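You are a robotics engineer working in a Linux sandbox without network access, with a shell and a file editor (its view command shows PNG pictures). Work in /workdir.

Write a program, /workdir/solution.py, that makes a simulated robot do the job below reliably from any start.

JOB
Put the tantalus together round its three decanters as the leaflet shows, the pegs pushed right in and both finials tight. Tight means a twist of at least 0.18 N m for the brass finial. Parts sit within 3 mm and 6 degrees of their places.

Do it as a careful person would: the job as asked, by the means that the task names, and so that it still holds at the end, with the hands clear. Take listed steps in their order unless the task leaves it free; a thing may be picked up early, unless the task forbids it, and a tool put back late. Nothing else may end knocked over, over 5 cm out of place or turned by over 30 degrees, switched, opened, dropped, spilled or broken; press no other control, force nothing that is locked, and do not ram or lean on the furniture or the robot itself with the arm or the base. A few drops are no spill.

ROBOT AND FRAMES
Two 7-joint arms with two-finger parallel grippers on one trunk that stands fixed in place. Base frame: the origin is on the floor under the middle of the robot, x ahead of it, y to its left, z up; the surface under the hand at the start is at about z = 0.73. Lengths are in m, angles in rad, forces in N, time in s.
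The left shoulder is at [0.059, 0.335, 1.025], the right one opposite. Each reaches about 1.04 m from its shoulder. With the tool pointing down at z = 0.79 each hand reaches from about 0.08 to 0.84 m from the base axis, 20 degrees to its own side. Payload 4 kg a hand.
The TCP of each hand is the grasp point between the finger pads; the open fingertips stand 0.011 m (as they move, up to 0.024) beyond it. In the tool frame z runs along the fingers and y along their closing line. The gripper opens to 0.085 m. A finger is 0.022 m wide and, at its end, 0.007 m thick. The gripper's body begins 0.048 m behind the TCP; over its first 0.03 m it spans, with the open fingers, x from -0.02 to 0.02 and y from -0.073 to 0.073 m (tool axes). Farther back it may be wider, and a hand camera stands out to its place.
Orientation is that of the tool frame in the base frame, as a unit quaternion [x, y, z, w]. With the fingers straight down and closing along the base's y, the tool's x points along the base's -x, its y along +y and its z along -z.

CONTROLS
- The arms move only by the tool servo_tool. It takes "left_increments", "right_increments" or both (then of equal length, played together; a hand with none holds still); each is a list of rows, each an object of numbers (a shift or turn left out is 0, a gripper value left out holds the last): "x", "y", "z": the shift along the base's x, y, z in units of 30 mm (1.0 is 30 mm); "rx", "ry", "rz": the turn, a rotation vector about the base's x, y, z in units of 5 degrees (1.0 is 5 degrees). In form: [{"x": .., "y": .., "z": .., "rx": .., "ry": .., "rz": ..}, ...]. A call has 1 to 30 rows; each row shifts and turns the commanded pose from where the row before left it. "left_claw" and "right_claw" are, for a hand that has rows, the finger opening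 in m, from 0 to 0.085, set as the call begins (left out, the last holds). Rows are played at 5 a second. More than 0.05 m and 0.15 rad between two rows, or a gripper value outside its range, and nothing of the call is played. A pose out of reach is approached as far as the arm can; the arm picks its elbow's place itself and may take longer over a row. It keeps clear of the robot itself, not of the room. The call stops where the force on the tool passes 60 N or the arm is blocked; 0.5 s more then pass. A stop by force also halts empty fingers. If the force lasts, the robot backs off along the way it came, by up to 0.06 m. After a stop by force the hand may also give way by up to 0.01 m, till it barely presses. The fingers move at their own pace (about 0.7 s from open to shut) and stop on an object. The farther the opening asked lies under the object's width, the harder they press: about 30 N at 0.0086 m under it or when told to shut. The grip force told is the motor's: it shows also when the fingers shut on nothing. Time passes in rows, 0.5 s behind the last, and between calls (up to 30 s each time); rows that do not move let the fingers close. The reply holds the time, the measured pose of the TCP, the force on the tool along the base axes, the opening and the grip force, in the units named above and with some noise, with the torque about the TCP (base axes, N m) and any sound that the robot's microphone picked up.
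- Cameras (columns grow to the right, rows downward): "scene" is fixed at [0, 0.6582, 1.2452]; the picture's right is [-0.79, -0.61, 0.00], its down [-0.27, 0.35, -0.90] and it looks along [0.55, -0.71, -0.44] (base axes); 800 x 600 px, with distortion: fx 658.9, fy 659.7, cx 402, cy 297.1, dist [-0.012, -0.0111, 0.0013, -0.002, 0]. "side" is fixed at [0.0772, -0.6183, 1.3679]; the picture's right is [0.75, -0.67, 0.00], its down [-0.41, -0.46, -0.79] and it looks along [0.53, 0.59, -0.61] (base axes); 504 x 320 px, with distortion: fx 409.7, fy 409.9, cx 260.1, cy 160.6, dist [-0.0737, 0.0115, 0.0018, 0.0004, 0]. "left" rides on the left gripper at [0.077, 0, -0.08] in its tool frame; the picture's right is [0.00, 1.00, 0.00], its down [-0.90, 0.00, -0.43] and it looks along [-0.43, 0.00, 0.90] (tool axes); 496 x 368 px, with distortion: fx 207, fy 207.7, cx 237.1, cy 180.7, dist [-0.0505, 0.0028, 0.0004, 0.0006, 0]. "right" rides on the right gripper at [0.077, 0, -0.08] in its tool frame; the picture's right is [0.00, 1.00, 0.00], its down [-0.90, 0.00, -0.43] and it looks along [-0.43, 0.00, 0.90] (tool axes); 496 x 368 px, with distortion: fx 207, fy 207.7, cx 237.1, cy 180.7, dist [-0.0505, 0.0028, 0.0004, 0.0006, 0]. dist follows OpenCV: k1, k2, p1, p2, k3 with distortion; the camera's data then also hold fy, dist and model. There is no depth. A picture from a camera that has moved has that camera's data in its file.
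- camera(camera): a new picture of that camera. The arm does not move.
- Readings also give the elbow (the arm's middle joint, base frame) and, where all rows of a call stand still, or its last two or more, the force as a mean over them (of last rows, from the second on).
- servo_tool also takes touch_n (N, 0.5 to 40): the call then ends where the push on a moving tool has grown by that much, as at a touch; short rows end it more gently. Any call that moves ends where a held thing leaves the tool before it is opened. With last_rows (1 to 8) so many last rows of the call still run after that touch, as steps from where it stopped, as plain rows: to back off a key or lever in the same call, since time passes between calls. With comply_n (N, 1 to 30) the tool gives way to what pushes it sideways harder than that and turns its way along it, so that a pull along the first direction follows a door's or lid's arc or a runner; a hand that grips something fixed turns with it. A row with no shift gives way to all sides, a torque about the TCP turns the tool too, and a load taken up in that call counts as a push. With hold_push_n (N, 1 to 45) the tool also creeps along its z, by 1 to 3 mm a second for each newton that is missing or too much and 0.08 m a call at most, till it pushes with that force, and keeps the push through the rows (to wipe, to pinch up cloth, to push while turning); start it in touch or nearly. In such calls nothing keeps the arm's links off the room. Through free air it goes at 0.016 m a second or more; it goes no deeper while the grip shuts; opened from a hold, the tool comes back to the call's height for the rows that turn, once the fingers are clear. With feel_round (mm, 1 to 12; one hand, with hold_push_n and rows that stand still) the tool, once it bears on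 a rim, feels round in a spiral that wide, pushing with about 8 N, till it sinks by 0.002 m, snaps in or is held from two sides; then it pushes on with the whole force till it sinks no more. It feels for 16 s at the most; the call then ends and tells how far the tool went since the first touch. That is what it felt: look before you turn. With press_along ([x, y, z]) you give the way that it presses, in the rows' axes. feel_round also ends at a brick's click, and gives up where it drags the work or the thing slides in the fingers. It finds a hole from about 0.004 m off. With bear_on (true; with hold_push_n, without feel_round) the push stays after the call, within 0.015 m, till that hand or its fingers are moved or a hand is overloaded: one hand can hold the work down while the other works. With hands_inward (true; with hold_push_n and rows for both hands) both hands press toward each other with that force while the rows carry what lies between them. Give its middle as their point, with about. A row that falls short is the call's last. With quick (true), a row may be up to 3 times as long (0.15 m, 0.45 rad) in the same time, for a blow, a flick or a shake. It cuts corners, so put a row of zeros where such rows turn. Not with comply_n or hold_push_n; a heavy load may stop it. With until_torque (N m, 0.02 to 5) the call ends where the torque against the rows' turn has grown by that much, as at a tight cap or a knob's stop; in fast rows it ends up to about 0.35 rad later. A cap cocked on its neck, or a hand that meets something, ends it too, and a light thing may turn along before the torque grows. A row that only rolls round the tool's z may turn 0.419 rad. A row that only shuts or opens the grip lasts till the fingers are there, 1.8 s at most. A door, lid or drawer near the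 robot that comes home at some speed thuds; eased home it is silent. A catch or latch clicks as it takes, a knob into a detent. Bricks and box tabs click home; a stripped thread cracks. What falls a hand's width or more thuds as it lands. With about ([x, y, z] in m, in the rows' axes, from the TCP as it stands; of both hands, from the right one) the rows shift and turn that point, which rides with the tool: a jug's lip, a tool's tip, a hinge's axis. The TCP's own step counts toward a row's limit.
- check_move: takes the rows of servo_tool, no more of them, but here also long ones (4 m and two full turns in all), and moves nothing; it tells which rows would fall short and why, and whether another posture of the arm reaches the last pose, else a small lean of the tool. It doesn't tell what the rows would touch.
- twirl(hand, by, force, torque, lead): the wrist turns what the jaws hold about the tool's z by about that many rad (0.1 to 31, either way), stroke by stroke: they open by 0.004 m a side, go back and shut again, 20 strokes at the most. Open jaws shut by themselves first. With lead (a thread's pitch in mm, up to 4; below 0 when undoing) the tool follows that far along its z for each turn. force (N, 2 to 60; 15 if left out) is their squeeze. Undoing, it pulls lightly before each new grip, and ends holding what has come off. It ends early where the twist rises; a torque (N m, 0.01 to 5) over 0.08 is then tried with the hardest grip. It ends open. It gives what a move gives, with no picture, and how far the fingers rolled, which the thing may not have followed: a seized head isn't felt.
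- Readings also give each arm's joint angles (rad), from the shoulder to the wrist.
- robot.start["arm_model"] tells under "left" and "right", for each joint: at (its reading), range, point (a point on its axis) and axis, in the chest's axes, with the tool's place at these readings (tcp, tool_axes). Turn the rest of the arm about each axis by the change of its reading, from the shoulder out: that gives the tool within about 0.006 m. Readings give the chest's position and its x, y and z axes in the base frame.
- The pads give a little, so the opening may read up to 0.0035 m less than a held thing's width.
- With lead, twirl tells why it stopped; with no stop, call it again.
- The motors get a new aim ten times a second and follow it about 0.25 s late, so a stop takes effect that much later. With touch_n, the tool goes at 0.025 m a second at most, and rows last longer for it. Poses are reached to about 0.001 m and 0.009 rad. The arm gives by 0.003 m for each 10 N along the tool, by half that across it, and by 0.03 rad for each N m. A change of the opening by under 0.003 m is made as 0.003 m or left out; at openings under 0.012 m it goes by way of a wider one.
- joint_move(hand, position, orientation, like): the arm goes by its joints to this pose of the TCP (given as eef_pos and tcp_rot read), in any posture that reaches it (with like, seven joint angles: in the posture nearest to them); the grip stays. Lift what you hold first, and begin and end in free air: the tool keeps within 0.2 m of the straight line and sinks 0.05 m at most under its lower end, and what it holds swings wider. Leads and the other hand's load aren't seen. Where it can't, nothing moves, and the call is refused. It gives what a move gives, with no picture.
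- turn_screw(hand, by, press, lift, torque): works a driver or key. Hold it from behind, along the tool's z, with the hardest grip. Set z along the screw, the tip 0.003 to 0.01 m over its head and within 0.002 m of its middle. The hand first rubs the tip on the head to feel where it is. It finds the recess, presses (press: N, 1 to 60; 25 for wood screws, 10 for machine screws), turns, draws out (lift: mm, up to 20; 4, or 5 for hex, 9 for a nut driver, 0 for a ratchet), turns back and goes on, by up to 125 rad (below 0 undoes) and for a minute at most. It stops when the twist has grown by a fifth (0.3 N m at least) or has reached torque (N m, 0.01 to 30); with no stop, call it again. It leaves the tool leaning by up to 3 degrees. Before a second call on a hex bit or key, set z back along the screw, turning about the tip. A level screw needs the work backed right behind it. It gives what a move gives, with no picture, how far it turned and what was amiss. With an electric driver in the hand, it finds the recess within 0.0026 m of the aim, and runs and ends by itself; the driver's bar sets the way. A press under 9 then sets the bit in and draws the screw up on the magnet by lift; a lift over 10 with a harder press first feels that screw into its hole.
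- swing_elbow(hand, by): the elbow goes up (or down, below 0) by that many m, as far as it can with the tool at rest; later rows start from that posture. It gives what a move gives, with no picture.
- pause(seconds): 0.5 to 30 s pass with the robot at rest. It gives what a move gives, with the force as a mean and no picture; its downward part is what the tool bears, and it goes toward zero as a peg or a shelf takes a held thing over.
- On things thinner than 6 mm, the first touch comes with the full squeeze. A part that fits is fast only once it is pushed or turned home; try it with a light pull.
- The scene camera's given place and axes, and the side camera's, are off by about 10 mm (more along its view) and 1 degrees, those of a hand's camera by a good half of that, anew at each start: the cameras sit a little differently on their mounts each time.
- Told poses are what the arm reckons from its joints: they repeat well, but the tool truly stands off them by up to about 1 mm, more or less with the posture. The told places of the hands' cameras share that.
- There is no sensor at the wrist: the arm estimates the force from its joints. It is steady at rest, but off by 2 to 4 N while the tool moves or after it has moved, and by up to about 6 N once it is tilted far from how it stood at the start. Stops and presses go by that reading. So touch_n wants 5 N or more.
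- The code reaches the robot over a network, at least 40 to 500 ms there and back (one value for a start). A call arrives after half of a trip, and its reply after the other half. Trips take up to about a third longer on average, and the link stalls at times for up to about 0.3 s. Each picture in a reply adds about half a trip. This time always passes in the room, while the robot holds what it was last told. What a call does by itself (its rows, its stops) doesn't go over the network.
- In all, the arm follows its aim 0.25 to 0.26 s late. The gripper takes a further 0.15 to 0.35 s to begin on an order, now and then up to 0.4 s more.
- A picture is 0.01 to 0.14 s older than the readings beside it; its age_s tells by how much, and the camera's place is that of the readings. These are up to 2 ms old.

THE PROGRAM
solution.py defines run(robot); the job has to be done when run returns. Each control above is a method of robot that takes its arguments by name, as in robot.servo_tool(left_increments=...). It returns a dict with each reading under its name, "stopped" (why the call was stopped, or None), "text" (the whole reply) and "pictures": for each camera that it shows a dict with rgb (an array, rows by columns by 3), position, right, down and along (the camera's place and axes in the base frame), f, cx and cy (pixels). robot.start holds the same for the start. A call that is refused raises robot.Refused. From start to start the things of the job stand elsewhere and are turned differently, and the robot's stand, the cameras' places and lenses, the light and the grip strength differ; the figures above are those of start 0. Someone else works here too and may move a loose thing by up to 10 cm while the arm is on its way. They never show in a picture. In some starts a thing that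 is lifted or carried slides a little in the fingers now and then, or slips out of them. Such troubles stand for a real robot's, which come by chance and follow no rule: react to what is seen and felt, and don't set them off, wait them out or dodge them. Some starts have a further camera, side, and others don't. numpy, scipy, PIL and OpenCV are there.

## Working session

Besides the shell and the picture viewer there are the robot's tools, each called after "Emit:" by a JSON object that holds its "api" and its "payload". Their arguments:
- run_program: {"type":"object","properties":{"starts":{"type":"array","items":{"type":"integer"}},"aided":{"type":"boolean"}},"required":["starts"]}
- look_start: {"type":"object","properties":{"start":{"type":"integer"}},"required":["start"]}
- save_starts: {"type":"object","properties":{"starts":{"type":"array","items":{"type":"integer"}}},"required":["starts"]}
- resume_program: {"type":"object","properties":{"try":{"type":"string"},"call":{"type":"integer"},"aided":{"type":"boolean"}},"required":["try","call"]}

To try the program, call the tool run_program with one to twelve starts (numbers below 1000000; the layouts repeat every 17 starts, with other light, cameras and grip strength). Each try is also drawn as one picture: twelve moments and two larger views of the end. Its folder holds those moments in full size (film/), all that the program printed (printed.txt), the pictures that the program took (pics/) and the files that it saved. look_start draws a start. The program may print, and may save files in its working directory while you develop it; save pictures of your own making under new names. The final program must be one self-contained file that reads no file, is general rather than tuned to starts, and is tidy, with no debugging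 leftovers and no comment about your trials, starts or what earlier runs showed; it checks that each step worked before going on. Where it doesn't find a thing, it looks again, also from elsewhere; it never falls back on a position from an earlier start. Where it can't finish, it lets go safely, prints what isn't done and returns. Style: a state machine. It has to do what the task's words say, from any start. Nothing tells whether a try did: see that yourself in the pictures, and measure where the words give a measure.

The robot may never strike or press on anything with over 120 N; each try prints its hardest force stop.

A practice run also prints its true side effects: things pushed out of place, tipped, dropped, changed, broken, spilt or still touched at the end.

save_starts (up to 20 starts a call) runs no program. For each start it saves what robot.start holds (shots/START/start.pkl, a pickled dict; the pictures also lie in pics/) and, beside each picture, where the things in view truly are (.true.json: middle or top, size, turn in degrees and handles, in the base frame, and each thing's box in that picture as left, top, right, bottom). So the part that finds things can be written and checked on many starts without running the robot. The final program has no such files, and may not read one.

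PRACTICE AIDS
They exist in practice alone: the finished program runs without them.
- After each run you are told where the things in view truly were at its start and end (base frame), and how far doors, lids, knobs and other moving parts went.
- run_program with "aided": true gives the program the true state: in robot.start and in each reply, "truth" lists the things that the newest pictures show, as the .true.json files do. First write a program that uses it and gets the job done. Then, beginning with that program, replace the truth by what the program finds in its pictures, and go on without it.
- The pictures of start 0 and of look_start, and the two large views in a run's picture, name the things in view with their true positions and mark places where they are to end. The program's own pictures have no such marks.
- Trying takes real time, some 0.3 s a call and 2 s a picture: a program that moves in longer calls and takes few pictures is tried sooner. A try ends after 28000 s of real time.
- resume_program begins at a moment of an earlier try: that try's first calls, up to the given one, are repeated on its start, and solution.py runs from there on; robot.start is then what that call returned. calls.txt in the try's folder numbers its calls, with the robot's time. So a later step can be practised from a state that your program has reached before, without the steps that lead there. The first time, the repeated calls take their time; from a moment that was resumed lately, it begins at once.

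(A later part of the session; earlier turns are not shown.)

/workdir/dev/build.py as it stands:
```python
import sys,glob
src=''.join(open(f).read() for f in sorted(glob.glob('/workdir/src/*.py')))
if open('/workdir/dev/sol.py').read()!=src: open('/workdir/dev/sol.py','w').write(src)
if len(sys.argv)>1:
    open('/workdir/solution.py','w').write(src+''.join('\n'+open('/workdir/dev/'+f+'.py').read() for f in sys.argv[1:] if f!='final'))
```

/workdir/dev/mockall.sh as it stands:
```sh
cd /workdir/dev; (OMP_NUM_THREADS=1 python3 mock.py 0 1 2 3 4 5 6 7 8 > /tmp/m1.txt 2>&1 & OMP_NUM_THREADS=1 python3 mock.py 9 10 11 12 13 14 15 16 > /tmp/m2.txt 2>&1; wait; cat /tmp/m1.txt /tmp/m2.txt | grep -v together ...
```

```bash
cd /workdir; python3 dev/build.py; time bash dev/mockall.sh 2>&1 | tail -30
```

```text
== 0: sim 953 s, calls 225, cpu 50, leeway 0.14 barR* posR posR* posR stoR* stoR* pegR finR* pegL decL decL decL stoL stoR stoR barR finL finR {}
== 1: sim 977 s, calls 226, cpu 37, leeway 0.07 barR* posR posR stoR* finR* pegL stoR* pegL decL decL decR stoR stoR stoR barR finR* finL finR {}
== 2: sim 997 s, calls 236, cpu 30, leeway -0.07 barR* posR posR* posL decR* pegL stoR* finR* pegL decL decR decR stoR stoR stoR barR finR finR* finR {}
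== 3: sim 996 s, calls 233, cpu 23, leeway 0.15 barR* posR posR* posL decR* decL* pegR pegL decR decL decL stoR stoL stoL barR finR finL* finR {}
== 4: sim 1078 s, calls 259, cpu 26, leeway -0.01 barR* posR posR* posR pegR* pegR* pegR* pegL finR* pegR* pegL decL decL decL stoL stoR stoL barR finR* finL finR {}
== 5: sim 1096 s, calls 266, cpu 23, leeway 0.03 barR* posR* posR* posR posR pegR* pegR* stoR* stoL* pegR* pegL pegR* pegL decL decL decL stoR stoR stoL barR finL finR {}
== 6: sim 936 s, calls 216, cpu 22, leeway 0.08 barR* posR posR* posR stoR* pegL pegL decL decL decR stoR stoR stoR barR finR* finL finR {}
== 7: sim 879 s, calls 201, cpu 21, leeway -0.36 barR* posR posR* posR pegL pegL decL decL decL stoR stoR stoR barR finL finR {}
== 8: sim 988 s, calls 235, cpu 21, leeway 0.17 barR* posR posR* posR stoR* stoL* pegL finR* pegL decR decL decL stoR stoR stoR barR finR* finL finR {}
== 9: sim 987 s, calls 231, cpu 30, leeway -0.09 barR* posR posR* posL decL* stoL* stoR* pegR pegL decR decL decL stoL stoL stoR barR finL finR {}
== 10: sim 943 s, calls 220, cpu 17, leeway -0.26 barR* posR posR* posR stoR* pegR stoR* pegL decL decL decL stoR stoL stoR barR finL finR {}
== 11: sim 952 s, calls 219, cpu 23, leeway -0.01 barR* posR posR* posR pegL finR* stoR* pegL decL decL decL stoL stoR stoL barR finR finR {}
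== 12: sim 996 s, calls 237, cpu 19, leeway 0.01 barR* posR posR* posL decR* stoL* pegL finR* pegL decR decL decL stoL stoL stoL barR finR* finR finR {}
== 13: sim 997 s, calls 237, cpu 31, leeway 0.06 barR* posR posR* posR stoR* stoR* pegR finR* pegL decL decL decL stoR stoL stoR barR finR* finL finR {}
== 14: sim 997 s, calls 234, cpu 25, leeway -0.32 barR* posR posR* posL decR* stoR* decL* pegR pegL decL decL decR stoL stoL stoR barR finL finR {}
== 15: sim 972 s, calls 229, cpu 23, leeway -0.29 barR* posR posR* posL decR* pegL finR* finR* pegL decR decL decR stoR stoR stoR barR finR finR {}
== 16: sim 925 s, calls 214, cpu 27, leeway 0.08 barR* posR posR* posR stoR* pegL pegL decL decL decR stoR stoL stoL barR finL finR {}
real	4m13.427s
user	7m11.607s
sys	0m10.491s
```

```bash
cd /workdir; python3 dev/build.py hook; mkdir -p backup/src_026; cp src/*.py backup/src_026/; wc -l solution.py; cat dev/hook.py | head -80
```

```text
2523 solution.py
import pickle, time, traceback, os, resource
np.set_printoptions(suppress=True, precision=1, linewidth=250, legacy='1.25')
_MD = np.repeat((MM, DEG), 3)
_NAMES = {'plinth': 'tantalus plinth', 'post': 'end post', 'bar': 'locking bar', 'peg': 'brass peg', 'finial': 'brass finial', 'leaflet': 'tantalus leaflet'}
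class _Robot:
    def __init__(s, robot):
        s.r = robot; s.start = robot.start; s.Refused = robot.Refused; s.n = 0; s.t = robot.start.get('time', 0); s.truth = []; s.last = None
        s.f = open('log.txt', 'w', buffering=1); s.depth = 0
    def log(s, *a): print(f'{s.n:4d} {s.t:6.0f} ' + ' ' * s.depth, *a, file=s.f)
    def __getattr__(s, name):
        def call(**k):
            s.n += 1
            if name == 'swing_elbow': before = (s.last or s.start)[k['hand'] + '_joint angles']
            try: r = getattr(s.r, name)(**k)
            except s.Refused as e: s.log('REFUSED', name, e); raise
            if 'time' in r: s.t = r['time']
            if name == 'camera': s.truth = r.get('truth') or []
            elif name == 'check_move':
                for key in r:
                    if 'fall short' in key: s.log('  short:', key, str(r[key])[:230])
            else:
                s.last = r
                if r.get('stopped') and 'as much as' not in r['stopped']: s.log('STOPPED', r['stopped'][:150])
                for key in r:
                    if 'sound' in key or 'hear' in key: s.log('SOUND', r[key])
                if name == 'swing_elbow': s.log('SWING', k['hand'], np.round(before, 2).tolist(), '->', np.round(r[k['hand'] + '_joint angles'], 2).tolist(), 'elbow', np.round(r[k['hand'] + '_elbow'], 3).tolist(), r.get('stopped'))
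                if name == 'joint_move': s.log('JOINT_MOVE', r[k['hand'] + '_joint angles'])
                if name == 'twirl': s.log('twirl', k['by'], r.get('fingers rolled'), r.get('strokes'), 'z', r[k['hand'] + '_eef_pos'], 'M', r[k['hand'] + '_moment'], 'F', r[k['hand'] + '_force'], 'w', r[k['hand'] + '_width'])
            return r
        return call
def _err(R, part, pose):
    c = apply(pose, part.shape.middle * (1, 1, 29 / 27.75) if part.shape is BAR else part.shape.middle)[0]
    L = [t for t in R.truth if t['name'] == _NAMES.get(part.name, part.name)]
    if not L: return ''
    t = min(L, key=lambda t: norm(c - t['centre']))
    return f"err {(c - t['centre']) / MM} tilt {np.arccos(np.clip(pose[2, 2], -1, 1)) / DEG:.0f}/{t.get('tilt', 0)}" + (f" yaw {np.arctan2(pose[1, 0], pose[0, 0]) / DEG:.1f}/{t['yaw']}" if not part.shape.round and pose[2, 2] > 0.9 else '')
def _st(arm): return str((arm.state / _MD).round().astype(int))
def _traced(name, show=lambda *a, **k: '', after=None):
    f = getattr(Job, name)
    def g(self, *a, **k):
        R = self.robot; R.log(name.upper() if name in _STATES else name, show(self, *a, **k)); R.depth += 1
        try:
            r = f(self, *a, **k)
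            if after: R.log('->', after(self, r, *a, **k))
            return r
        except Setback as e:
            if name in _STATES: R.log('SETBACK', e)
            raise
        finally: R.depth -= 1
    setattr(Job, name, g)
_STATES = 'survey review seek make_room posts move_plinth pegs decanters stoppers bar finials check recover give_up finish'.split()
for _n in _STATES: _traced(_n, lambda s: f'cpu {time.process_time():.0f}', (lambda s, r: '\n' + '\n'.join(f'      {p.name} {p.sure} ' + (f'{p.centre / MM} ' + _err(s.robot.everything(), p, p.pose) if p.pose is not None else '') for p in s.world.parts)) if _n == 'survey' else None)
_traced('take', lambda s, arm, part, leg: f"{part.name} {arm.hand} {(to_states(arm.hand, leg.take) / _MD).round()} -> {(to_states(arm.hand, leg.leave) / _MD).round()} {'stop' if leg.stop is not None else ''}", lambda s, r, arm, *a: f'w {arm.width / MM:.1f} F {arm.force}')
_traced('put_down'); _traced('put_anywhere'); _traced('insert'); _traced('feed'); _traced('back_up', after=lambda s, r, stay, *a: f'{_st(stay)} F {stay.force}'); _traced('drive_home'); _traced('tighten'); _traced('press_on_top'); _traced('line_up')
_traced('measure', after=lambda s, r, *a: f'out {r / MM:.1f}')
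_traced('lower', lambda s, arm, goal: f'F {arm.force}', lambda s, r, arm, goal: f'{between(goal, arm.pose) / _MD} F {arm.force}')
_traced('push', lambda s, arm, ahead, distance, limit, stay=None: f'{distance / MM:.1f} lim {limit}', lambda s, r, *a: f'gone {r[0] / MM:.1f} {r[1]:.0f}')
_traced('look_round', after=lambda s, r, *a: f'{len(r)} views')
_play = Job.play
def _logged_play(self, paths, claw=None, still=2, **o):
    start = {arm: arm.pose for arm in paths}
    r = _play(self, paths, claw, still, **o)
    if still == 3 and any(paths.values()): self.robot.log('   ', ' | '.join(f'{arm.hand[0]} {between(start[arm], arm.pose)[:3] / MM} F {arm.force}' for arm in paths))
    return r
Job.play = _logged_play
_follow = Job.follow
def _logged_follow(self, arm, path, claw=None):
    t = self.robot.t; _follow(self, arm, path, claw)
    tw = wound(posture(arm.hand, arm.pose)[3], arm.twist)
    self.robot.log(f'go {arm.hand[0]} {_st(arm)} n{len(path)} {self.robot.t - t:.0f}s twist {arm.twist / DEG:.0f}/{tw / DEG:.0f} bend {posture(arm.hand, arm.pose)[2]:.2f} q {self.robot.last[arm.hand + "_joint angles"]}' + (f' OFF {(arm.state - path[-1]) / _MD}' if stride(arm.state - path[-1]) > 4 * MM else ''))
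Job.follow = _logged_follow
_look = Job.look
def _logged_look(self, arm):
    v = _look(self, arm); R = self.robot; v.meta = (R.n, arm.hand, v.told, v.tool, arm.width); v.truth = R.truth
    for t in R.truth:
        R.all = [u for u in R.all if u['name'] != t['name'] or norm(np.subtract(u['centre'], t['centre'])) > 0.01] + [t]
    return v
Job.look = _logged_look
def _everything(R):
    class E: truth = R.all
```

Emit:
{"api": "run_program", "payload": {"starts": [35,41,42,43,44,45,46,47], "aided": true}}

```text
start 35: the program ran to its end; ended at 2188 s after 1061 calls; force stops 0; side effects: none; picture: runs/026_start35/film.png
truly, at the start (base frame, m): tantalus plinth middle [0.691, -0.058, 0.747], turned -99.0 degrees; green decanter middle [0.796, 0.202, 0.797], turned 63.0 degrees; green stopper middle [0.463, -0.196, 0.756], turned -20.0 degrees; red decanter middle [0.578, 0.232, 0.797], turned 134.0 degrees; red stopper middle [0.566, 0.009, 0.756], turned -45.0 degrees; blue decanter middle [0.697, 0.248, 0.797], turned 11.0 degrees; blue stopper middle [0.484, 0.259, 0.756], turned -13.0 degrees; locking bar middle [0.81, -0.019, 0.759], turned 90.0 degrees; end post middle [0.678, -0.25, 0.753], turned 90.0 degrees; brass peg middle [0.535, -0.032, 0.746], turned 90.0 degrees; end post middle [0.617, -0.358, 0.753], turned 113.0 degrees; brass peg middle [0.535, -0.088, 0.746], turned 90.0 degrees; brass finial middle [0.579, -0.149, 0.743], turned -124.0 degrees; brass finial middle [0.482, -0.31, 0.743], turned -9.0 degrees
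truly, at the end (base frame, m): tantalus plinth middle [0.633, -0.077, 0.747], turned -86.0 degrees; green decanter middle [0.629, -0.005, 0.817], turned 112.0 degrees; green stopper middle [0.629, -0.005, 0.893], turned -18.0 degrees; red decanter middle [0.632, -0.076, 0.817], turned 107.0 degrees; red stopper middle [0.632, -0.076, 0.893], turned -41.0 degrees; blue decanter middle [0.638, -0.149, 0.817], turned 15.0 degrees; blue stopper middle [0.638, -0.149, 0.893], turned -11.0 degrees; locking bar middle [0.633, -0.077, 0.952], turned 94.0 degrees; end post middle [0.625, 0.05, 0.843], turned 93.0 degrees; brass peg middle [0.605, 0.049, 0.749], turned 93.0 degrees; end post middle [0.641, -0.204, 0.843], turned 93.0 degrees; brass peg middle [0.621, -0.206, 0.749], turned 94.0 degrees; brass finial middle [0.64, -0.204, 0.95], turned -136.0 degrees; brass finial middle [0.624, 0.05, 0.95], turned 140.0 degrees
move_plinth: the hands don't get at the peg
The tantalus is together.
time 2188 calls 1061 cpu 118 mem 210

start 41: the program ran to its end; ended at 2000 s after 991 calls; force stops 0; side effects: none; picture: runs/026_start41/film.png
truly, at the start (base frame, m): tantalus plinth middle [0.555, -0.056, 0.747], turned -94.0 degrees; green decanter middle [0.751, 0.206, 0.797], turned 124.0 degrees; green stopper middle [0.368, 0.274, 0.756], turned 73.0 degrees; red decanter middle [0.505, 0.198, 0.797], turned 118.0 degrees; red stopper middle [0.363, 0.183, 0.756], turned 148.0 degrees; blue decanter middle [0.626, 0.182, 0.797], turned 88.0 degrees; blue stopper middle [0.439, 0.28, 0.756], turned -56.0 degrees; locking bar middle [0.701, -0.029, 0.759], turned -101.0 degrees; end post middle [0.592, -0.263, 0.753], turned 88.0 degrees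; brass peg middle [0.435, -0.032, 0.746], turned 90.0 degrees; end post middle [0.566, -0.371, 0.753], turned 65.0 degrees; brass peg middle [0.435, -0.088, 0.746], turned 90.0 degrees; brass finial middle [0.418, -0.154, 0.743], turned 12.0 degrees; brass finial middle [0.431, -0.325, 0.743], turned 161.0 degrees; tantalus leaflet middle [0.897, -0.063, 0.863], turned -89.0 degrees
truly, at the end (base frame, m): tantalus plinth middle [0.582, -0.054, 0.747], turned -104.0 degrees; green decanter middle [0.598, 0.017, 0.817], turned 127.0 degrees; green stopper middle [0.598, 0.017, 0.893], turned 76.0 degrees; red decanter middle [0.581, -0.054, 0.817], turned 121.0 degrees; red stopper middle [0.581, -0.053, 0.893], turned 152.0 degrees; blue decanter middle [0.565, -0.123, 0.817], turned 90.0 degrees; blue stopper middle [0.565, -0.123, 0.893], turned -23.0 degrees; locking bar middle [0.582, -0.054, 0.952], turned 76.0 degrees; end post middle [0.611, 0.071, 0.842], turned 75.0 degrees; brass peg middle [0.592, 0.076, 0.749], turned 76.0 degrees; end post middle [0.551, -0.178, 0.842], turned 76.0 degrees; brass peg middle [0.532, -0.173, 0.749], turned 76.0 degrees; brass finial middle [0.611, 0.071, 0.95], turned -18.0 degrees; brass finial middle [0.551, -0.178, 0.95], turned 146.0 degrees; top end middle [0.553, 0.715, 0.752], turned -90.0 degrees
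The tantalus is together.
time 2000 calls 991 cpu 101 mem 224

start 42: the program ran to its end; ended at 2866 s after 1777 calls; force stops 2, the hardest at 79 N; side effects: none; picture: runs/026_start42/film.png
truly, at the start (base frame, m): tantalus plinth middle [0.633, -0.053, 0.747], turned -98.0 degrees; green decanter middle [0.848, 0.17, 0.797], turned 15.0 degrees; green stopper middle [0.426, -0.015, 0.751], turned -157.0 degrees; red decanter middle [0.548, 0.199, 0.797], turned 9.0 degrees; red stopper middle [0.527, 0.075, 0.756], turned -139.0 degrees; blue decanter middle [0.661, 0.205, 0.797], turned -168.0 degrees; blue stopper middle [0.402, 0.128, 0.756], turned -55.0 degrees; locking bar middle [0.745, -0.07, 0.759], turned -87.0 degrees; end post middle [0.665, -0.261, 0.753], turned 85.0 degrees; brass peg middle [0.485, -0.032, 0.746], turned 91.0 degrees; end post middle [0.599, -0.389, 0.753], turned 99.0 degrees; brass peg middle [0.485, -0.088, 0.746], turned 90.0 degrees; brass finial middle [0.466, -0.177, 0.743], turned 79.0 degrees; brass finial middle [0.49, -0.319, 0.743], turned -171.0 degrees; tantalus leaflet middle [0.923, -0.196, 0.863], turned -93.0 degrees
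truly, at the end (base frame, m): tantalus plinth middle [0.428, -0.347, 0.747], turned 178.0 degrees; green decanter middle [0.848, 0.17, 0.797], turned 15.0 degrees; green stopper middle [0.656, -0.361, 0.756], turned -128.0 degrees; red decanter middle [0.548, 0.199, 0.797], turned 9.0 degrees; red stopper middle [0.631, -0.411, 0.743], turned 134.0 degrees; blue decanter middle [0.661, 0.205, 0.797], turned -168.0 degrees; blue stopper middle [0.402, 0.128, 0.756], turned -55.0 degrees; locking bar middle [0.64, -0.015, 0.759], turned -60.0 degrees; end post middle [0.556, -0.352, 0.842], turned -3.0 degrees; brass peg middle [0.557, -0.332, 0.749], turned -3.0 degrees; end post middle [0.3, -0.342, 0.842], turned -2.0 degrees; brass peg middle [0.305, -0.263, 0.749], turned -5.0 degrees; brass finial middle [0.622, -0.449, 0.743], turned 62.0 degrees; brass finial middle [0.7, -0.285, 0.743], turned 34.0 degrees; top end middle [0.603, 0.715, 0.752], turned -90.0 degrees
make_room: the bar slipped out of the fingers
pegs: the peg is not seen in its place
survey: not found: peg
pegs: the left arm fell short of its goal
pegs: stopped in row 3 (right hand): the force on the tool passed its limit at 79 N (the readings are from after the stop); the commanded pose is now the measured one
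pegs: stopped in row 3 (right hand): the force on the tool passed its limit at 73 N (the readings are from after the stop); the commanded pose is now the measured one
pegs: the peg is not where it was
pegs: the hands don't get at the peg
pegs: the hands don't get at the peg
pegs: the hands don't get at the peg
survey: not found: peg
survey: not found: peg
survey: not found: peg
survey: not found: peg
Not done: 1 of the pegs, 3 of the decanters, 3 of the stoppers, 1 of the bar, 2 of the finials
time 2866 calls 1777 cpu 292 mem 236

start 43: the program ran to its end; ended at 1066 s after 517 calls; force stops 0; side effects: none; picture: runs/026_start43/film.png
truly, at the start (base frame, m): tantalus plinth middle [0.538, -0.01, 0.747], turned -90.0 degrees; green decanter middle [0.714, 0.243, 0.797], turned -171.0 degrees; green stopper middle [0.416, 0.09, 0.756], turned 40.0 degrees; red decanter middle [0.59, 0.303, 0.797], turned -100.0 degrees; red stopper middle [0.443, 0.173, 0.756], turned -148.0 degrees; blue decanter middle [0.561, 0.212, 0.797], turned 22.0 degrees; blue stopper middle [0.441, 0.263, 0.756], turned -29.0 degrees; locking bar middle [0.65, -0.002, 0.759], turned -89.0 degrees; end post middle [0.532, -0.21, 0.753], turned 90.0 degrees; brass peg middle [0.385, 0.018, 0.746], turned 90.0 degrees; end post middle [0.551, -0.306, 0.753], turned 76.0 degrees; brass peg middle [0.385, -0.038, 0.746], turned 90.0 degrees; brass finial middle [0.355, -0.118, 0.743], turned 67.0 degrees; brass finial middle [0.412, -0.327, 0.743], turned 119.0 degrees; tantalus leaflet middle [0.836, -0.049, 0.863], turned -81.0 degrees
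truly, at the end (base frame, m): tantalus plinth middle [0.525, -0.053, 0.747], turned -62.0 degrees; green decanter middle [0.714, 0.243, 0.797], turned -171.0 degrees; green stopper middle [0.67, -0.256, 0.756], turned 39.0 degrees; red decanter middle [0.59, 0.303, 0.797], turned -100.0 degrees; red stopper middle [0.55, -0.33, 0.756], turned -147.0 degrees; blue decanter middle [0.46, -0.255, 0.797], turned 22.0 degrees; blue stopper middle [0.441, 0.263, 0.756], turned -29.0 degrees; locking bar middle [0.46, -0.539, 0.759], turned -60.0 degrees; end post middle [0.465, 0.06, 0.842], turned 118.0 degrees; brass peg middle [0.55, -0.449, 0.736], turned 1.0 degrees; end post middle [0.584, -0.166, 0.842], turned 118.0 degrees; brass peg middle [0.385, -0.038, 0.746], turned 90.0 degrees; brass finial middle [0.355, -0.118, 0.743], turned 67.0 degrees; brass finial middle [0.412, -0.327, 0.743], turned 119.0 degrees; top end middle [0.503, 0.765, 0.752], turned -90.0 degrees
make_room: the bar is not where it was
pegs: the peg sits awry in the fingers
move_plinth: the left arm fell short of its goal
move_plinth: the left arm fell short of its goal
move_plinth: the left arm fell short of its goal
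move_plinth: the left arm fell short of its goal
move_plinth: the left arm fell short of its goal
move_plinth: the left arm fell short of its goal
move_plinth: the left arm fell short of its goal
move_plinth: the left arm fell short of its goal
move_plinth: the left arm fell short of its goal
move_plinth: the left arm fell short of its goal
move_plinth: the left arm fell short of its goal
move_plinth: the left arm fell short of its goal
Not done: 2 of the pegs, 3 of the decanters, 3 of the stoppers, 1 of the bar, 2 of the finials
time 1066 calls 517 cpu 124 mem 219

start 44: the program ran to its end; ended at 1941 s after 1029 calls; force stops 0; side effects: none; picture: runs/026_start44/film.png
truly, at the start (base frame, m): tantalus plinth middle [0.62, -0.023, 0.747], turned -100.0 degrees; green decanter middle [0.793, 0.283, 0.797], turned 56.0 degrees; green stopper middle [0.481, -0.133, 0.756], turned -41.0 degrees; red decanter middle [0.562, 0.214, 0.797], turned 9.0 degrees; red stopper middle [0.453, 0.082, 0.756], turned 63.0 degrees; blue decanter middle [0.655, 0.281, 0.797], turned 61.0 degrees; blue stopper middle [0.559, 0.298, 0.756], turned -27.0 degrees; locking bar middle [0.759, 0.06, 0.759], turned -89.0 degrees; end post middle [0.657, -0.233, 0.753], turned 94.0 degrees; brass peg middle [0.485, 0.018, 0.746], turned 90.0 degrees; end post middle [0.713, -0.333, 0.753], turned 70.0 degrees; brass peg middle [0.485, -0.038, 0.746], turned 90.0 degrees; brass finial middle [0.468, -0.249, 0.743], turned 136.0 degrees; brass finial middle [0.479, -0.372, 0.743], turned -41.0 degrees
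truly, at the end (base frame, m): tantalus plinth middle [0.586, -0.051, 0.747], turned -91.0 degrees; green decanter middle [0.587, 0.019, 0.817], turned 56.0 degrees; green stopper middle [0.587, 0.02, 0.893], turned -44.0 degrees; red decanter middle [0.584, -0.051, 0.817], turned 8.0 degrees; red stopper middle [0.584, -0.051, 0.893], turned 69.0 degrees; blue decanter middle [0.584, -0.124, 0.817], turned 61.0 degrees; blue stopper middle [0.585, -0.125, 0.893], turned -9.0 degrees; locking bar middle [0.586, -0.051, 0.952], turned -91.0 degrees; end post middle [0.588, 0.076, 0.842], turned 88.0 degrees; brass peg middle [0.569, 0.077, 0.749], turned 88.0 degrees; end post middle [0.583, -0.179, 0.842], turned 88.0 degrees; brass peg middle [0.563, -0.178, 0.749], turned 88.0 degrees; brass finial middle [0.588, 0.076, 0.95], turned 117.0 degrees; brass finial middle [0.583, -0.179, 0.95], turned -55.0 degrees
The tantalus is together.
time 1941 calls 1029 cpu 103 mem 231

start 45: the program ran to its end; ended at 1948 s after 999 calls; force stops 0; side effects: none; picture: runs/026_start45/film.png
truly, at the start (base frame, m): tantalus plinth middle [0.636, -0.066, 0.747], turned -95.0 degrees; green decanter middle [0.802, 0.151, 0.797], turned 108.0 degrees; green stopper middle [0.764, 0.253, 0.756], turned 169.0 degrees; red decanter middle [0.587, 0.178, 0.797], turned 83.0 degrees; red stopper middle [0.467, -0.163, 0.756], turned 118.0 degrees; blue decanter middle [0.682, 0.153, 0.797], turned -54.0 degrees; blue stopper middle [0.539, 0.256, 0.756], turned -82.0 degrees; locking bar middle [0.762, -0.063, 0.759], turned -93.0 degrees; end post middle [0.641, -0.279, 0.753], turned 87.0 degrees; brass peg middle [0.485, -0.032, 0.746],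 turned 90.0 degrees; end post middle [0.654, -0.371, 0.753], turned 66.0 degrees; brass peg middle [0.485, -0.088, 0.746], turned 90.0 degrees; brass finial middle [0.465, -0.236, 0.743], turned 37.0 degrees; brass finial middle [0.509, -0.381, 0.743], turned -65.0 degrees
truly, at the end (base frame, m): tantalus plinth middle [0.596, -0.09, 0.747], turned -92.0 degrees; green decanter middle [0.6, -0.018, 0.817], turned 165.0 degrees; green stopper middle [0.6, -0.018, 0.893], turned 166.0 degrees; red decanter middle [0.596, -0.091, 0.817], turned 81.0 degrees; red stopper middle [0.596, -0.091, 0.893], turned 117.0 degrees; blue decanter middle [0.593, -0.161, 0.817], turned -54.0 degrees; blue stopper middle [0.593, -0.161, 0.893], turned -37.0 degrees; locking bar middle [0.596, -0.089, 0.952], turned -92.0 degrees; end post middle [0.6, 0.038, 0.842], turned 87.0 degrees; brass peg middle [0.58, 0.039, 0.749], turned 88.0 degrees; end post middle [0.592, -0.218, 0.842], turned 87.0 degrees; brass peg middle [0.572, -0.217, 0.749], turned 87.0 degrees; brass finial middle [0.6, 0.038, 0.95], turned 16.0 degrees; brass finial middle [0.592, -0.218, 0.95], turned -86.0 degrees; top end middle [0.603, 0.715, 0.752], turned -90.0 degrees
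decanters: the left wrist has folded over on the way
The tantalus is together.
time 1948 calls 999 cpu 124 mem 232

start 46: the program ran to its end; ended at 2039 s after 1129 calls; force stops 0; side effects: none; picture: runs/026_start46/film.png
truly, at the start (base frame, m): tantalus plinth middle [0.493, -0.076, 0.747], turned -86.0 degrees; green decanter middle [0.636, 0.141, 0.797], turned -142.0 degrees; green stopper middle [0.299, -0.232, 0.756], turned -119.0 degrees; red decanter middle [0.401, 0.139, 0.797], turned 143.0 degrees; red stopper middle [0.394, 0.0, 0.756], turned -23.0 degrees; blue decanter middle [0.49, 0.169, 0.797], turned 94.0 degrees; blue stopper middle [0.269, 0.053, 0.756], turned -100.0 degrees; locking bar middle [0.593, -0.11, 0.759], turned -90.0 degrees; end post middle [0.495, -0.328, 0.753], turned 100.0 degrees; brass peg middle [0.335, -0.082, 0.746], turned 90.0 degrees; end post middle [0.492, -0.423, 0.753], turned 72.0 degrees; brass peg middle [0.335, -0.138, 0.746], turned 90.0 degrees; brass finial middle [0.365, -0.213, 0.743], turned 98.0 degrees; brass finial middle [0.303, -0.455, 0.743], turned 99.0 degrees; tantalus leaflet middle [0.769, -0.169, 0.863], turned -80.0 degrees
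truly, at the end (base frame, m): tantalus plinth middle [0.497, -0.077, 0.747], turned -93.0 degrees; green decanter middle [0.5, -0.007, 0.817], turned -145.0 degrees; green stopper middle [0.5, -0.007, 0.893], turned -122.0 degrees; red decanter middle [0.498, -0.078, 0.817], turned 139.0 degrees; red stopper middle [0.498, -0.078, 0.893], turned -24.0 degrees; blue decanter middle [0.493, -0.15, 0.817], turned 91.0 degrees; blue stopper middle [0.493, -0.15, 0.893], turned -29.0 degrees; locking bar middle [0.498, -0.078, 0.952], turned -93.0 degrees; end post middle [0.49, -0.205, 0.842], turned 86.0 degrees; brass peg middle [0.484, 0.052, 0.749], turned 86.0 degrees; end post middle [0.503, 0.05, 0.842], turned 86.0 degrees; brass peg middle [0.47, -0.204, 0.749], turned 86.0 degrees; brass finial middle [0.503, 0.05, 0.95], turned 66.0 degrees; brass finial middle [0.49, -0.205, 0.95], turned 77.0 degrees; top end middle [0.453, 0.665, 0.752], turned -90.0 degrees
posts: the post is not where it was
The tantalus is together.
time 2039 calls 1129 cpu 109 mem 244

start 47: the program ran to its end; ended at 2063 s after 1116 calls; force stops 0; side effects: none; picture: runs/026_start47/film.png
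truly, at the start (base frame, m): tantalus plinth middle [0.623, 0.055, 0.747], turned -88.0 degrees; green decanter middle [0.754, 0.239, 0.797], turned -171.0 degrees; green stopper middle [0.528, -0.063, 0.756], turned 129.0 degrees; red decanter middle [0.548, 0.285, 0.797], turned 86.0 degrees; red stopper middle [0.552, 0.371, 0.756], turned 119.0 degrees; blue decanter middle [0.652, 0.321, 0.797], turned -42.0 degrees; blue stopper middle [0.524, 0.141, 0.756], turned 97.0 degrees; locking bar middle [0.765, 0.042, 0.759], turned -91.0 degrees; end post middle [0.711, -0.155, 0.753], turned 78.0 degrees; brass peg middle [0.485, 0.068, 0.746], turned 90.0 degrees; end post middle [0.625, -0.269, 0.753], turned 86.0 degrees; brass peg middle [0.485, 0.012, 0.746], turned 90.0 degrees; brass finial middle [0.56, -0.191, 0.743], turned 83.0 degrees; brass finial middle [0.432, -0.139, 0.743], turned 135.0 degrees
truly, at the end (base frame, m): tantalus plinth middle [0.59, 0.013, 0.747], turned -88.0 degrees; green decanter middle [0.588, 0.085, 0.817], turned -140.0 degrees; green stopper middle [0.588, 0.086, 0.893], turned 130.0 degrees; red decanter middle [0.589, 0.013, 0.817], turned 88.0 degrees; red stopper middle [0.589, 0.013, 0.893], turned 120.0 degrees; blue decanter middle [0.593, -0.06, 0.817], turned -42.0 degrees; blue stopper middle [0.593, -0.06, 0.893], turned 98.0 degrees; locking bar middle [0.59, 0.013, 0.952], turned 93.0 degrees; end post middle [0.585, 0.14, 0.842], turned 91.0 degrees; brass peg middle [0.565, 0.14, 0.749], turned 92.0 degrees; end post middle [0.595, -0.115, 0.843], turned 91.0 degrees; brass peg middle [0.575, -0.116, 0.749], turned 91.0 degrees; brass finial middle [0.585, 0.14, 0.95], turned 67.0 degrees; brass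 finial middle [0.595, -0.115, 0.95], turned 123.0 degrees
bar: the bar is not where it was
The tantalus is together.
time 2063 calls 1116 cpu 121 mem 233
```

```bash
cd /workdir; cat src/g_skills.py
```

```text
# ---------------------------------------------------------------- skills

HIGH_VIEWS = ((0.45, 0.15, 10), (0.62, 0.22, 20), (0.5, 0.38, 90),
              (0.55, 0.05, 90), (0.5, 0.18, 180), (0.52, 0.17, 260))
USUAL_JOINTS = [0.0, 0.2, 0.0, 1.5, 0.0, 1.4, 1.8]
HEAVIEST = 10.0
SEATED, AMISS = (1.2, 1.2, 1.5, 0.7, 0.7, 1.5), (3, 3, 8, 3, 3, 3)
NUDGES = [np.sqrt(0.9 * k) * np.array([np.cos(2.4 * k), np.sin(2.4 * k)]) for k in range(14)]
PEG_NUDGES = sorted(grid((0, 2.2, -2.2), (0, 2.6, -2.4, 5.2, 7.8)) * MM,
                    key=lambda nudge: norm((nudge - (0, MM)) * (2, 1)))


def tool_at(hand, x, y, z, heading):
    """The pose of a tool that points down, with y and the heading counted outward."""
    return to_poses(np.array([x, OUTWARD[hand] * y, z, 0, 0, OUTWARD[hand] * heading * DEG]))


class Worker(Rig):
    """What the robot can do with the things on the table: look, take, put down and fit."""

    def __init__(self, robot):
        super().__init__(robot)
        self.world, self.lights, self.keep_free = World(), {}, []

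    # ---- getting about

    def obstacles(self, arm, *left_out):
        return self.world.around(arm.load, *left_out) + [Part("hand", HAND, pose=self.other(arm).pose)]

    def inland(self):
        """The bounds within which parts are carried: well over the table."""
        return self.world.top + [[0.08], [-0.08]]

    def try_travel(self, arm, tool, claw=None):
        """Go to a tool pose by a clear path; tells whether there is one."""
        if arm.swivel > 0.5 and not arm.tangled:
            self.call("swing_elbow", hand=arm.hand, by=0.3)
        path = find_path(arm.hand, arm.state, to_states(arm.hand, tool), arm.spheres(claw),
                         self.obstacles(arm), self.inland() if arm.load else None)
        if path is None or not self.can_follow(arm, path):
            return False
        self.follow(arm, path, claw)
        return True

    def travel(self, arm, tool, claw=None):
        if not self.try_travel(arm, tool, claw):
            raise Setback(f"there is no clear path for the {arm.hand} hand")

    def park(self, arm):
        """Take an arm out of the other's way; one that is tangled gets its usual posture back."""
        parked, high = tool_at(arm.hand, 0.43, 0.47, 1.05, 80), tool_at(arm.hand, 0.44, 0.33, 1.11, 80)
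        if not arm.tangled and (stride(between(arm.pose, parked)) < 20 * MM or self.try_travel(arm, parked)):
            return
        for _ in range(6):
            if arm.pose[2, 3] > 1.09 or any(self.try_travel(arm, tool_at(arm.hand, 0.42, 0.3, 1.1, heading))
                                            for heading in (180, 100, 260, 40, 320)):
                self.call("joint_move", hand=arm.hand, position=high[:3, 3].tolist(), like=USUAL_JOINTS,
                          orientation=Rotation.from_matrix(high[:3, :3]).as_quat().tolist())
                break
            self.creep(arm, shift(LIFT) @ backed(arm.pose, 10 * MM), "free air")
        self.travel(arm, parked)

    def get_ready(self, arm):
        """Leave the table to one arm."""
        self.park(self.other(arm))
        if arm.tangled:
            self.park(arm)

    def approach(self, tools, opening, left_out=(), hands=HANDS, costs=0, hover=HOVER):
        """Hover before the handiest of some tool poses; gives the arm and the pose, or Nones."""
        options = []
        for arm in (self.arms[hand] for hand in hands):
            total = costs + 0.4 * stride(to_states(arm.hand, tools) - arm.state) + effort(
                arm.hand, tools, [-hover * tools[:, :3, 2]], hand_spheres(opening), self.world.around(*left_out))
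            options += [(total[k], arm, tools[k]) for k in np.flatnonzero(np.isfinite(total))]
        for _, arm, tool in sorted(options, key=lambda option: option[0])[:8]:
            self.get_ready(arm)
            if self.try_travel(arm, backed(tool, hover), opening):
                return arm, tool
        return None, None

    def withdraw(self, arm):
        """Leave the things by the way that the hand came."""
        self.slide(arm, arm.way_back)
        arm.way_back = None

    # ---- looking

    def see(self, arm):
        view = self.look(arm)
        view.sort_colours(self.lights[arm.hand])
        return view

    def look_over(self, arm, attempt):
        """Pictures of the table from high up; each further attempt looks from elsewhere."""
        self.get_ready(arm)
        views, other_way = [], np.sin(2.0 * attempt) * np.array([-0.05, 0.08, 25])
        for x, y, heading in HIGH_VIEWS + other_way:
            if any(self.try_travel(arm, tool_at(arm.hand, x, y, z, heading), OPEN) for z in (1.02, 1.07)):
                views.append(self.look(arm))
        if not views:
            raise Setback(f"the {arm.hand} hand gets nowhere to look")
        if arm.hand not in self.lights:
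            self.lights[arm.hand] = table_light(views)
        for view in views:
            view.sort_colours(self.lights[arm.hand])
        return views

    def look_round(self, point, distance, hands=HANDS):
        """Pictures of a point from four sides, with the tool a distance from it or more."""
        views = []
        for side in range(4):
            heading, lean, across, farther = grid(90 * side + np.array([-30, 0, 30]), (0, -25, 25),
                                                  (0, -25, 25), (0, 0.05, 0.11)).T
            states = np.c_[np.tile(point, (len(lean), 1)), np.c_[across, lean, heading] * DEG]
            tools = to_poses(states) @ shift(np.outer(distance + farther, -Z))
            costs = 10 * farther + (abs(across) + abs(lean + 10)) / 80
            clear = gaps(hand_spheres(OPEN), tools, self.world.around()) > 0.9 * BERTH
            arm, _ = self.approach(tools[clear], OPEN, (), hands, costs[clear], 0)
            if arm:
                views.append(self.see(arm))
        return views

    def spot(self, part, views, within=np.inf):
        """Note where a part, or the plinth, lies now; that should be near where it was."""
        pose, quality = self.world.follow_up(part, views)
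        if quality < FOUND or stride(between(part.pose, pose)) > within:
            part.sure = False
            raise Setback(f"the {part.name} is not where it was")
        self.world.put(part, pose)

    def track(self, arm, view):
        """Note how the load sits in the fingers now."""
        arm.load.pose = self.world.follow_load(arm.load, view, arm.taken_at)
        arm.grip = inv(arm.load.pose) @ arm.pose

    def locate(self, slot, views):
        """Note where the plinth and what bears a slot stand; gives the slot's place."""
        world, plinth = self.world, self.world.plinth
        for host in slot.hosts:
            world.find_upright(host.part, host.part.shape.like(plinth.pose @ host.pose, host.part.pose), views)
        near = [] if slot.hosts else world.best_views(plinth, plinth.pose, views)
        if near and slot.parts[0].shape is DECANTER:
            pose, quality = world.refit(plinth, plinth.pose, near, 3, STANDING)
            return slot.place(pose if quality > 0.6 else plinth.pose)
        if near:
            self.spot(plinth, near)
        elif slot.parts[0].shape is PEG:
            pose, quality = world.refit(plinth, world.refit(plinth, plinth.pose, views)[0], views, 3)
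            world.put(plinth, pose if quality > 0.7 else plinth.pose)
        return slot.place(plinth.pose)

    def measure(self, slot, views):
        """How far a part stands out of its slot, by the views; endless if it is awry or gone."""
        part, home = slot.part, self.locate(slot, views)
        home = part.shape.like(home, part.pose)
        part.pose = home @ shift(Z * np.sign(slot.depth) * slot.out)
        pose, quality = self.world.follow_up(part, views, doubt(SEATED, home), doubt(AMISS, home))
        middle = shift(part.shape.middle)
        off = between(UPRIGHT, inv(home @ middle) @ pose @ middle)
        if quality < FOUND or norm(off[:2]) > 4 * MM + 0.05 * abs(off[2]) or norm(off[3:]) > 7 * DEG:
            return np.inf
        part.pose, slot.out = shift(home[:3, :3] @ off[:3]) @ home, off[2] * np.sign(slot.depth)
        return slot.out

    def inspect(self, slot, arm):
        """Look how a part sits in its slot; gives how far it stands out."""
        if np.isinf(self.measure(slot, [self.see(arm)])):
            raise Setback(f"the {slot.part.name} is not seen in its place")
        return slot.out

    # ---- taking and leaving

    def take(self, arm, part, leg):
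        """Grip a part as a leg says, wherever the camera then shows it to be, and lift it."""
        hold = inv(part.pose) @ leg.take
        self.travel(arm, backed(leg.take), leg.width + SLACK)
        if arm.folded:
            raise Setback(f"the {arm.hand} wrist has folded over on the way")
        for _ in range(3):
            view = self.see(arm)
            self.spot(part, [view], 20 * MM)
            error = stride(between(arm.pose, backed(part.pose @ hold)))
            self.settle(arm, backed(part.pose @ hold))
            if error < 4 * MM:
                break
        arm.way_back = arm.pose
        self.creep(arm, part.pose @ hold, part.name)
        pose, quality = self.world.follow_up(part, [view, self.see(arm)])
        if quality > FOUND and stride(between(arm.pose, pose @ hold)) < 6 * MM:
            part.pose = pose
        self.settle(arm, part.pose @ hold)
        free = arm.force
        self.set_claw(arm, 0)
        if abs(arm.width - leg.width) > 4 * MM:
            self.set_claw(arm, leg.width + SLACK)
            part.sure = False
            raise Setback(f"the fingers did not get the {part.name}")
        left_over = between(UPRIGHT, inv(part.pose @ hold) @ arm.pose) * (1, 0, 1, 0, 1, 0)
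        arm.load, arm.grip = part, hold @ moved(UPRIGHT, left_over)
        arm.taken_at, arm.way_back = arm.pose, shift(LIFT) @ arm.pose
        self.withdraw(arm)
        if free[2] - arm.force[2] > HEAVIEST:
            self.slide(arm, arm.taken_at, 3 * MM)
            self.let_go(arm)
            part.sure = self.world.plinth.sure = False
            raise Setback(f"the {part.name} does not come free")

    def let_go(self, arm):
        """Open the fingers and draw them back."""
        arm.load, arm.way_back = None, backed(arm.pose)
        self.set_claw(arm, arm.width + 0.7 * SLACK)
        self.withdraw(arm)

    def put_down(self, arm, pose):
        """Set the load down on the table, from where it hangs over its place."""
        part = arm.load
        self.track(arm, self.see(arm))
        tool = part.shape.like(pose, part.pose) @ arm.grip
        arm.way_back = shift(LIFT) @ tool
        self.settle(arm, arm.way_back)
        self.lower(arm, tool)
        self.let_go(arm)
        part.pose = at_rest(part.shape, part.pose)
        self.spot(part, [self.see(arm)], 20 * MM)

    def put_anywhere(self, arm):
        """Set the load down at the handiest free place."""
        part, spheres, options = arm.load, hand_spheres(arm.width + SLACK), []
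        for pose, cost, _ in stops(self.world, part, self.keep_free):
            poses = pose @ part.shape.spins
            drops = (-headroom(spheres, poses @ arm.grip)).clip(0, 0.02)
            poses = shift(np.outer(drops, Z)) @ poses
            tools = shift(2 * MM * Z) @ poses @ arm.grip
            costs = (cost + 100 * drops + 0.6 * stride(to_states(arm.hand, tools) - arm.state)
                     + effort(arm.hand, tools, [LIFT], spheres, self.obstacles(arm)))
            options += [(costs[k], poses[k]) for k in np.argsort(costs)[:2] if np.isfinite(costs[k])]
        for _, pose in sorted(options, key=lambda option: option[0])[:12]:
            if self.try_travel(arm, shift(LIFT) @ pose @ arm.grip):
                return self.put_down(arm, pose)
        raise Setback(f"there is no place to put the {part.name} down")

    def can_carry(self, arm, part, leg, way):
        """Whether there are clear paths, within the arm's reach, for all of a leg."""
        take, leave = (to_states(arm.hand, tool) for tool in (leg.take, leg.leave))
        hover, lifted, before = (state + np.r_[by, 0, 0, 0] for state, by in (
            (take, -HOVER * leg.take[:3, 2]), (take, LIFT), (leave, way)))
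        laden = np.vstack([hand_spheres(leg.width), part.shape.spheres(inv(part.pose) @ leg.take)])
        there = find_path(arm.hand, arm.state, hover, arm.spheres(leg.width + SLACK), self.obstacles(arm))
        if there is None:
            return False
        onward = find_path(arm.hand, lifted, before, laden, self.obstacles(arm, part), self.inland())
        return onward is not None and self.can_follow(arm, np.array([*there, take, *onward, leave]))

    def bring(self, part, goal=None, waiting=()):
        """Do the next move toward a goal, or set a part aside.

        Gives the arm if it now holds the part before the goal. waiting lists the parts for
        which this one is being taken out of the way.
        """
        world, states = self.world, [arm.state for arm in self.arms.values()]
        for leg in itertools.islice(plan(world, part, goal, world.around(part), self.keep_free, states), 30):
            arm, way = self.arms[leg.hand], goal.way if leg.stop is None else LIFT
            self.get_ready(arm)
            part.tried[leg.hand, leg.hold] += 1
            if self.can_carry(arm, part, leg, way):
                pose = leg.leave @ inv(leg.take) @ part.pose
                self.take(arm, part, leg)
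                self.travel(arm, shift(way) @ pose @ arm.grip)
                return arm if leg.stop is None else self.put_down(arm, pose)
        fixed = world.around(part, *(other for other in world.loose() if other not in waiting))
        for leg in itertools.islice(plan(world, part, goal, fixed, self.keep_free, states), 10):
            tools = np.array([leg.take, backed(leg.take), leg.leave, backed(leg.leave)])
            if len(waiting) < 3 and self.clear_away(hand_spheres(leg.width + SLACK), tools, (*waiting, part)):
                return None
        part.snags, part.sure = part.snags + 1, False
        raise Setback(f"the hands don't get at the {part.name}")

    def clear_away(self, spheres, tools, waiting=()):
        """Move the loose part that is most in the way of spheres; tells whether there is one."""
        near = {part: gaps(spheres, tools, [part]).min() for part in self.world.loose() if part not in waiting}
        part = min(near, key=near.get, default=None)
        if part is None or near[part] > 8 * MM:
            return False
        self.bring(part, None, waiting)
        return True

    # ---- fitting

    def line_up(self, arm, slot, views):
        """Hold the load squarely before its slot; gives the tool's pose for the load at home."""
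        for _ in range(4):
            views.append(self.see(arm))
            self.track(arm, views[-1])
            home = self.locate(slot, views)
            tool = arm.load.shape.like(home, arm.load.pose) @ arm.grip
            before = shift(slot.way_out(home)) @ tool
            error = stride(between(arm.pose, before))
            if min(headroom(arm.spheres(), before), gaps(hand_spheres(arm.width), before, self.obstacles(arm))) < 0:
                raise Setback(f"the {arm.load.name} sits awry in the fingers")
            if error > 12 * MM:
                self.travel(arm, before)
                views.clear()
            self.settle(arm, before)
            if error < 1.5 * MM:
                break
        arm.way_back = arm.pose
        return tool

    def look_along(self, arm):
        """Pictures from either side of the hand's place, along the load, and back to that place."""
        start, views = arm.pose, []
        along = arm.load.pose[:3, 0] * np.sign(arm.load.pose[:3, 0] @ start[:3, 0])
        for by in (-0.07, 0.1):
            if self.try_travel(arm, shift(along * by + (-0.045, 0, 0.02)) @ start):
                views.append(self.see(arm))
        self.travel(arm, start)
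        return views

    def insert(self, arm, slot):
        """Lower the load into its slot until it bears, trying again where it meets the rim."""
        part, plinth = arm.load, self.world.plinth
        views = self.look_along(arm) if len(slot.hosts) == 2 else []
        for nudge in NUDGES:
            tool = shift(plinth.pose[:3, :2] @ nudge * slot.play) @ self.line_up(arm, slot, views)
            self.settle(arm, shift(Z * (slot.depth + 8 * MM)) @ tool)
            bears, gone = self.lower(arm, shift(Z * slot.short) @ tool), 0
            if part.shape is STOPPER:
                gone, force = self.push(arm, -Z, arm.pose[2, 3] - tool[2, 3] + 7 * MM, 20)
                bears = bears or force > 6
            self.track(arm, self.see(arm))
            slot.out = part.pose[2, 3] - slot.place(plinth.pose)[2, 3]
            if part.shape is DECANTER and slot.out < slot.within:
                self.seat(arm, slot)
            if not bears and slot.out < slot.short - 4 * MM:
                break
            if slot.out < slot.within or gone > 6 * MM:
                part.slot, slot.out, arm.way_back = slot, max(slot.out, 0), None
                return
            self.slide(arm, shift(Z * (slot.depth + slot.lead - slot.out)) @ arm.pose)
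            del views[2 * (len(slot.hosts) == 2):]
        plinth.sure = False
        raise Setback(f"the {part.name} does not go in")

    def seat(self, arm, slot):
        """Lower a load that has caught on the wall of its pocket again, a little to each side."""
        tool = shift(-Z * slot.out) @ arm.pose
        for nudge in NUDGES[1:8]:
            if slot.out > 3 * MM:
                aside = shift([*nudge * slot.play, 0]) @ tool
                self.play({arm: [shift(3 * MM * Z) @ arm.pose, shift(Z * (slot.out + 3 * MM)) @ aside]})
                self.lower(arm, aside)
                slot.out = arm.pose[2, 3] - tool[2, 3]

    def feed(self, arm, stay, slot):
        """Push the peg in the fingers most of the way into its hole, against the other hand."""
        for nudge in PEG_NUDGES:
            tool = self.line_up(arm, slot, [])
            home = slot.place(self.world.plinth.pose)
            ahead = home[:3, 2]
            self.settle(arm, shift(slot.way_out(home) + nudge @ [home[:3, 0], Z]) @ tool)
            gone, _ = self.push(arm, ahead, 12 * MM - slot.lead, 14, stay)
            if gone > 6 * MM - slot.lead:
                arm.load.slot, arm.load, arm.way_back = slot, None, None
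                gone += self.push(arm, ahead, slot.short - slot.depth - slot.lead - gone, 21, stay)[0]
                slot.out = -slot.depth - slot.lead - gone
                slot.part.pose = home @ shift(-Z * slot.out)
                self.let_go(arm)
                return self.inspect(slot, arm)
            self.withdraw(arm)
        raise Setback("the peg does not go in")

    def back_up(self, stay, tools):
        """Set a shut hand against the back of the plinth, in one of some tool poses."""
        back = self.world.plinth.pose[:3, 1]
        for tool in tools[:10]:
            behind = shift(10 * MM * back) @ tool
            if self.try_travel(stay, backed(behind), 0):
                stay.way_back = backed(behind)
                self.creep(stay, behind, "back of the plinth")
                return self.creep(stay, shift(-1.5 * MM * back) @ tool, "back of the plinth")
        raise Setback("the other hand does not get behind the plinth")

    def drive_home(self, arm, stay, slot):
        """Push a peg that sticks out with the shut fingertips; tells whether it is then home."""
        for limit in (22, 36):
            home, out = slot.place(self.world.plinth.pose), slot.out
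            tool = shift(-home[:3, 2] * (out + 5 * MM)) @ home @ PUSHER
            arm.way_back = backed(tool)
            self.slide(arm, arm.way_back, claw=0)
            self.creep(arm, tool, "peg")
            self.settle(arm, tool)
            gone, force = self.push(arm, home[:3, 2], out + 12 * MM, limit, stay)
            self.slide(arm, shift(-5 * MM * home[:3, 2]) @ arm.pose)
            self.withdraw(arm)
            self.set_claw(arm, 40 * MM)
            slot.out = max(0, out + 5 * MM - gone)
            if (out < 1.5 * MM or self.inspect(slot, arm) < 1.5 * MM) and force > limit:
                return True
        return False
```

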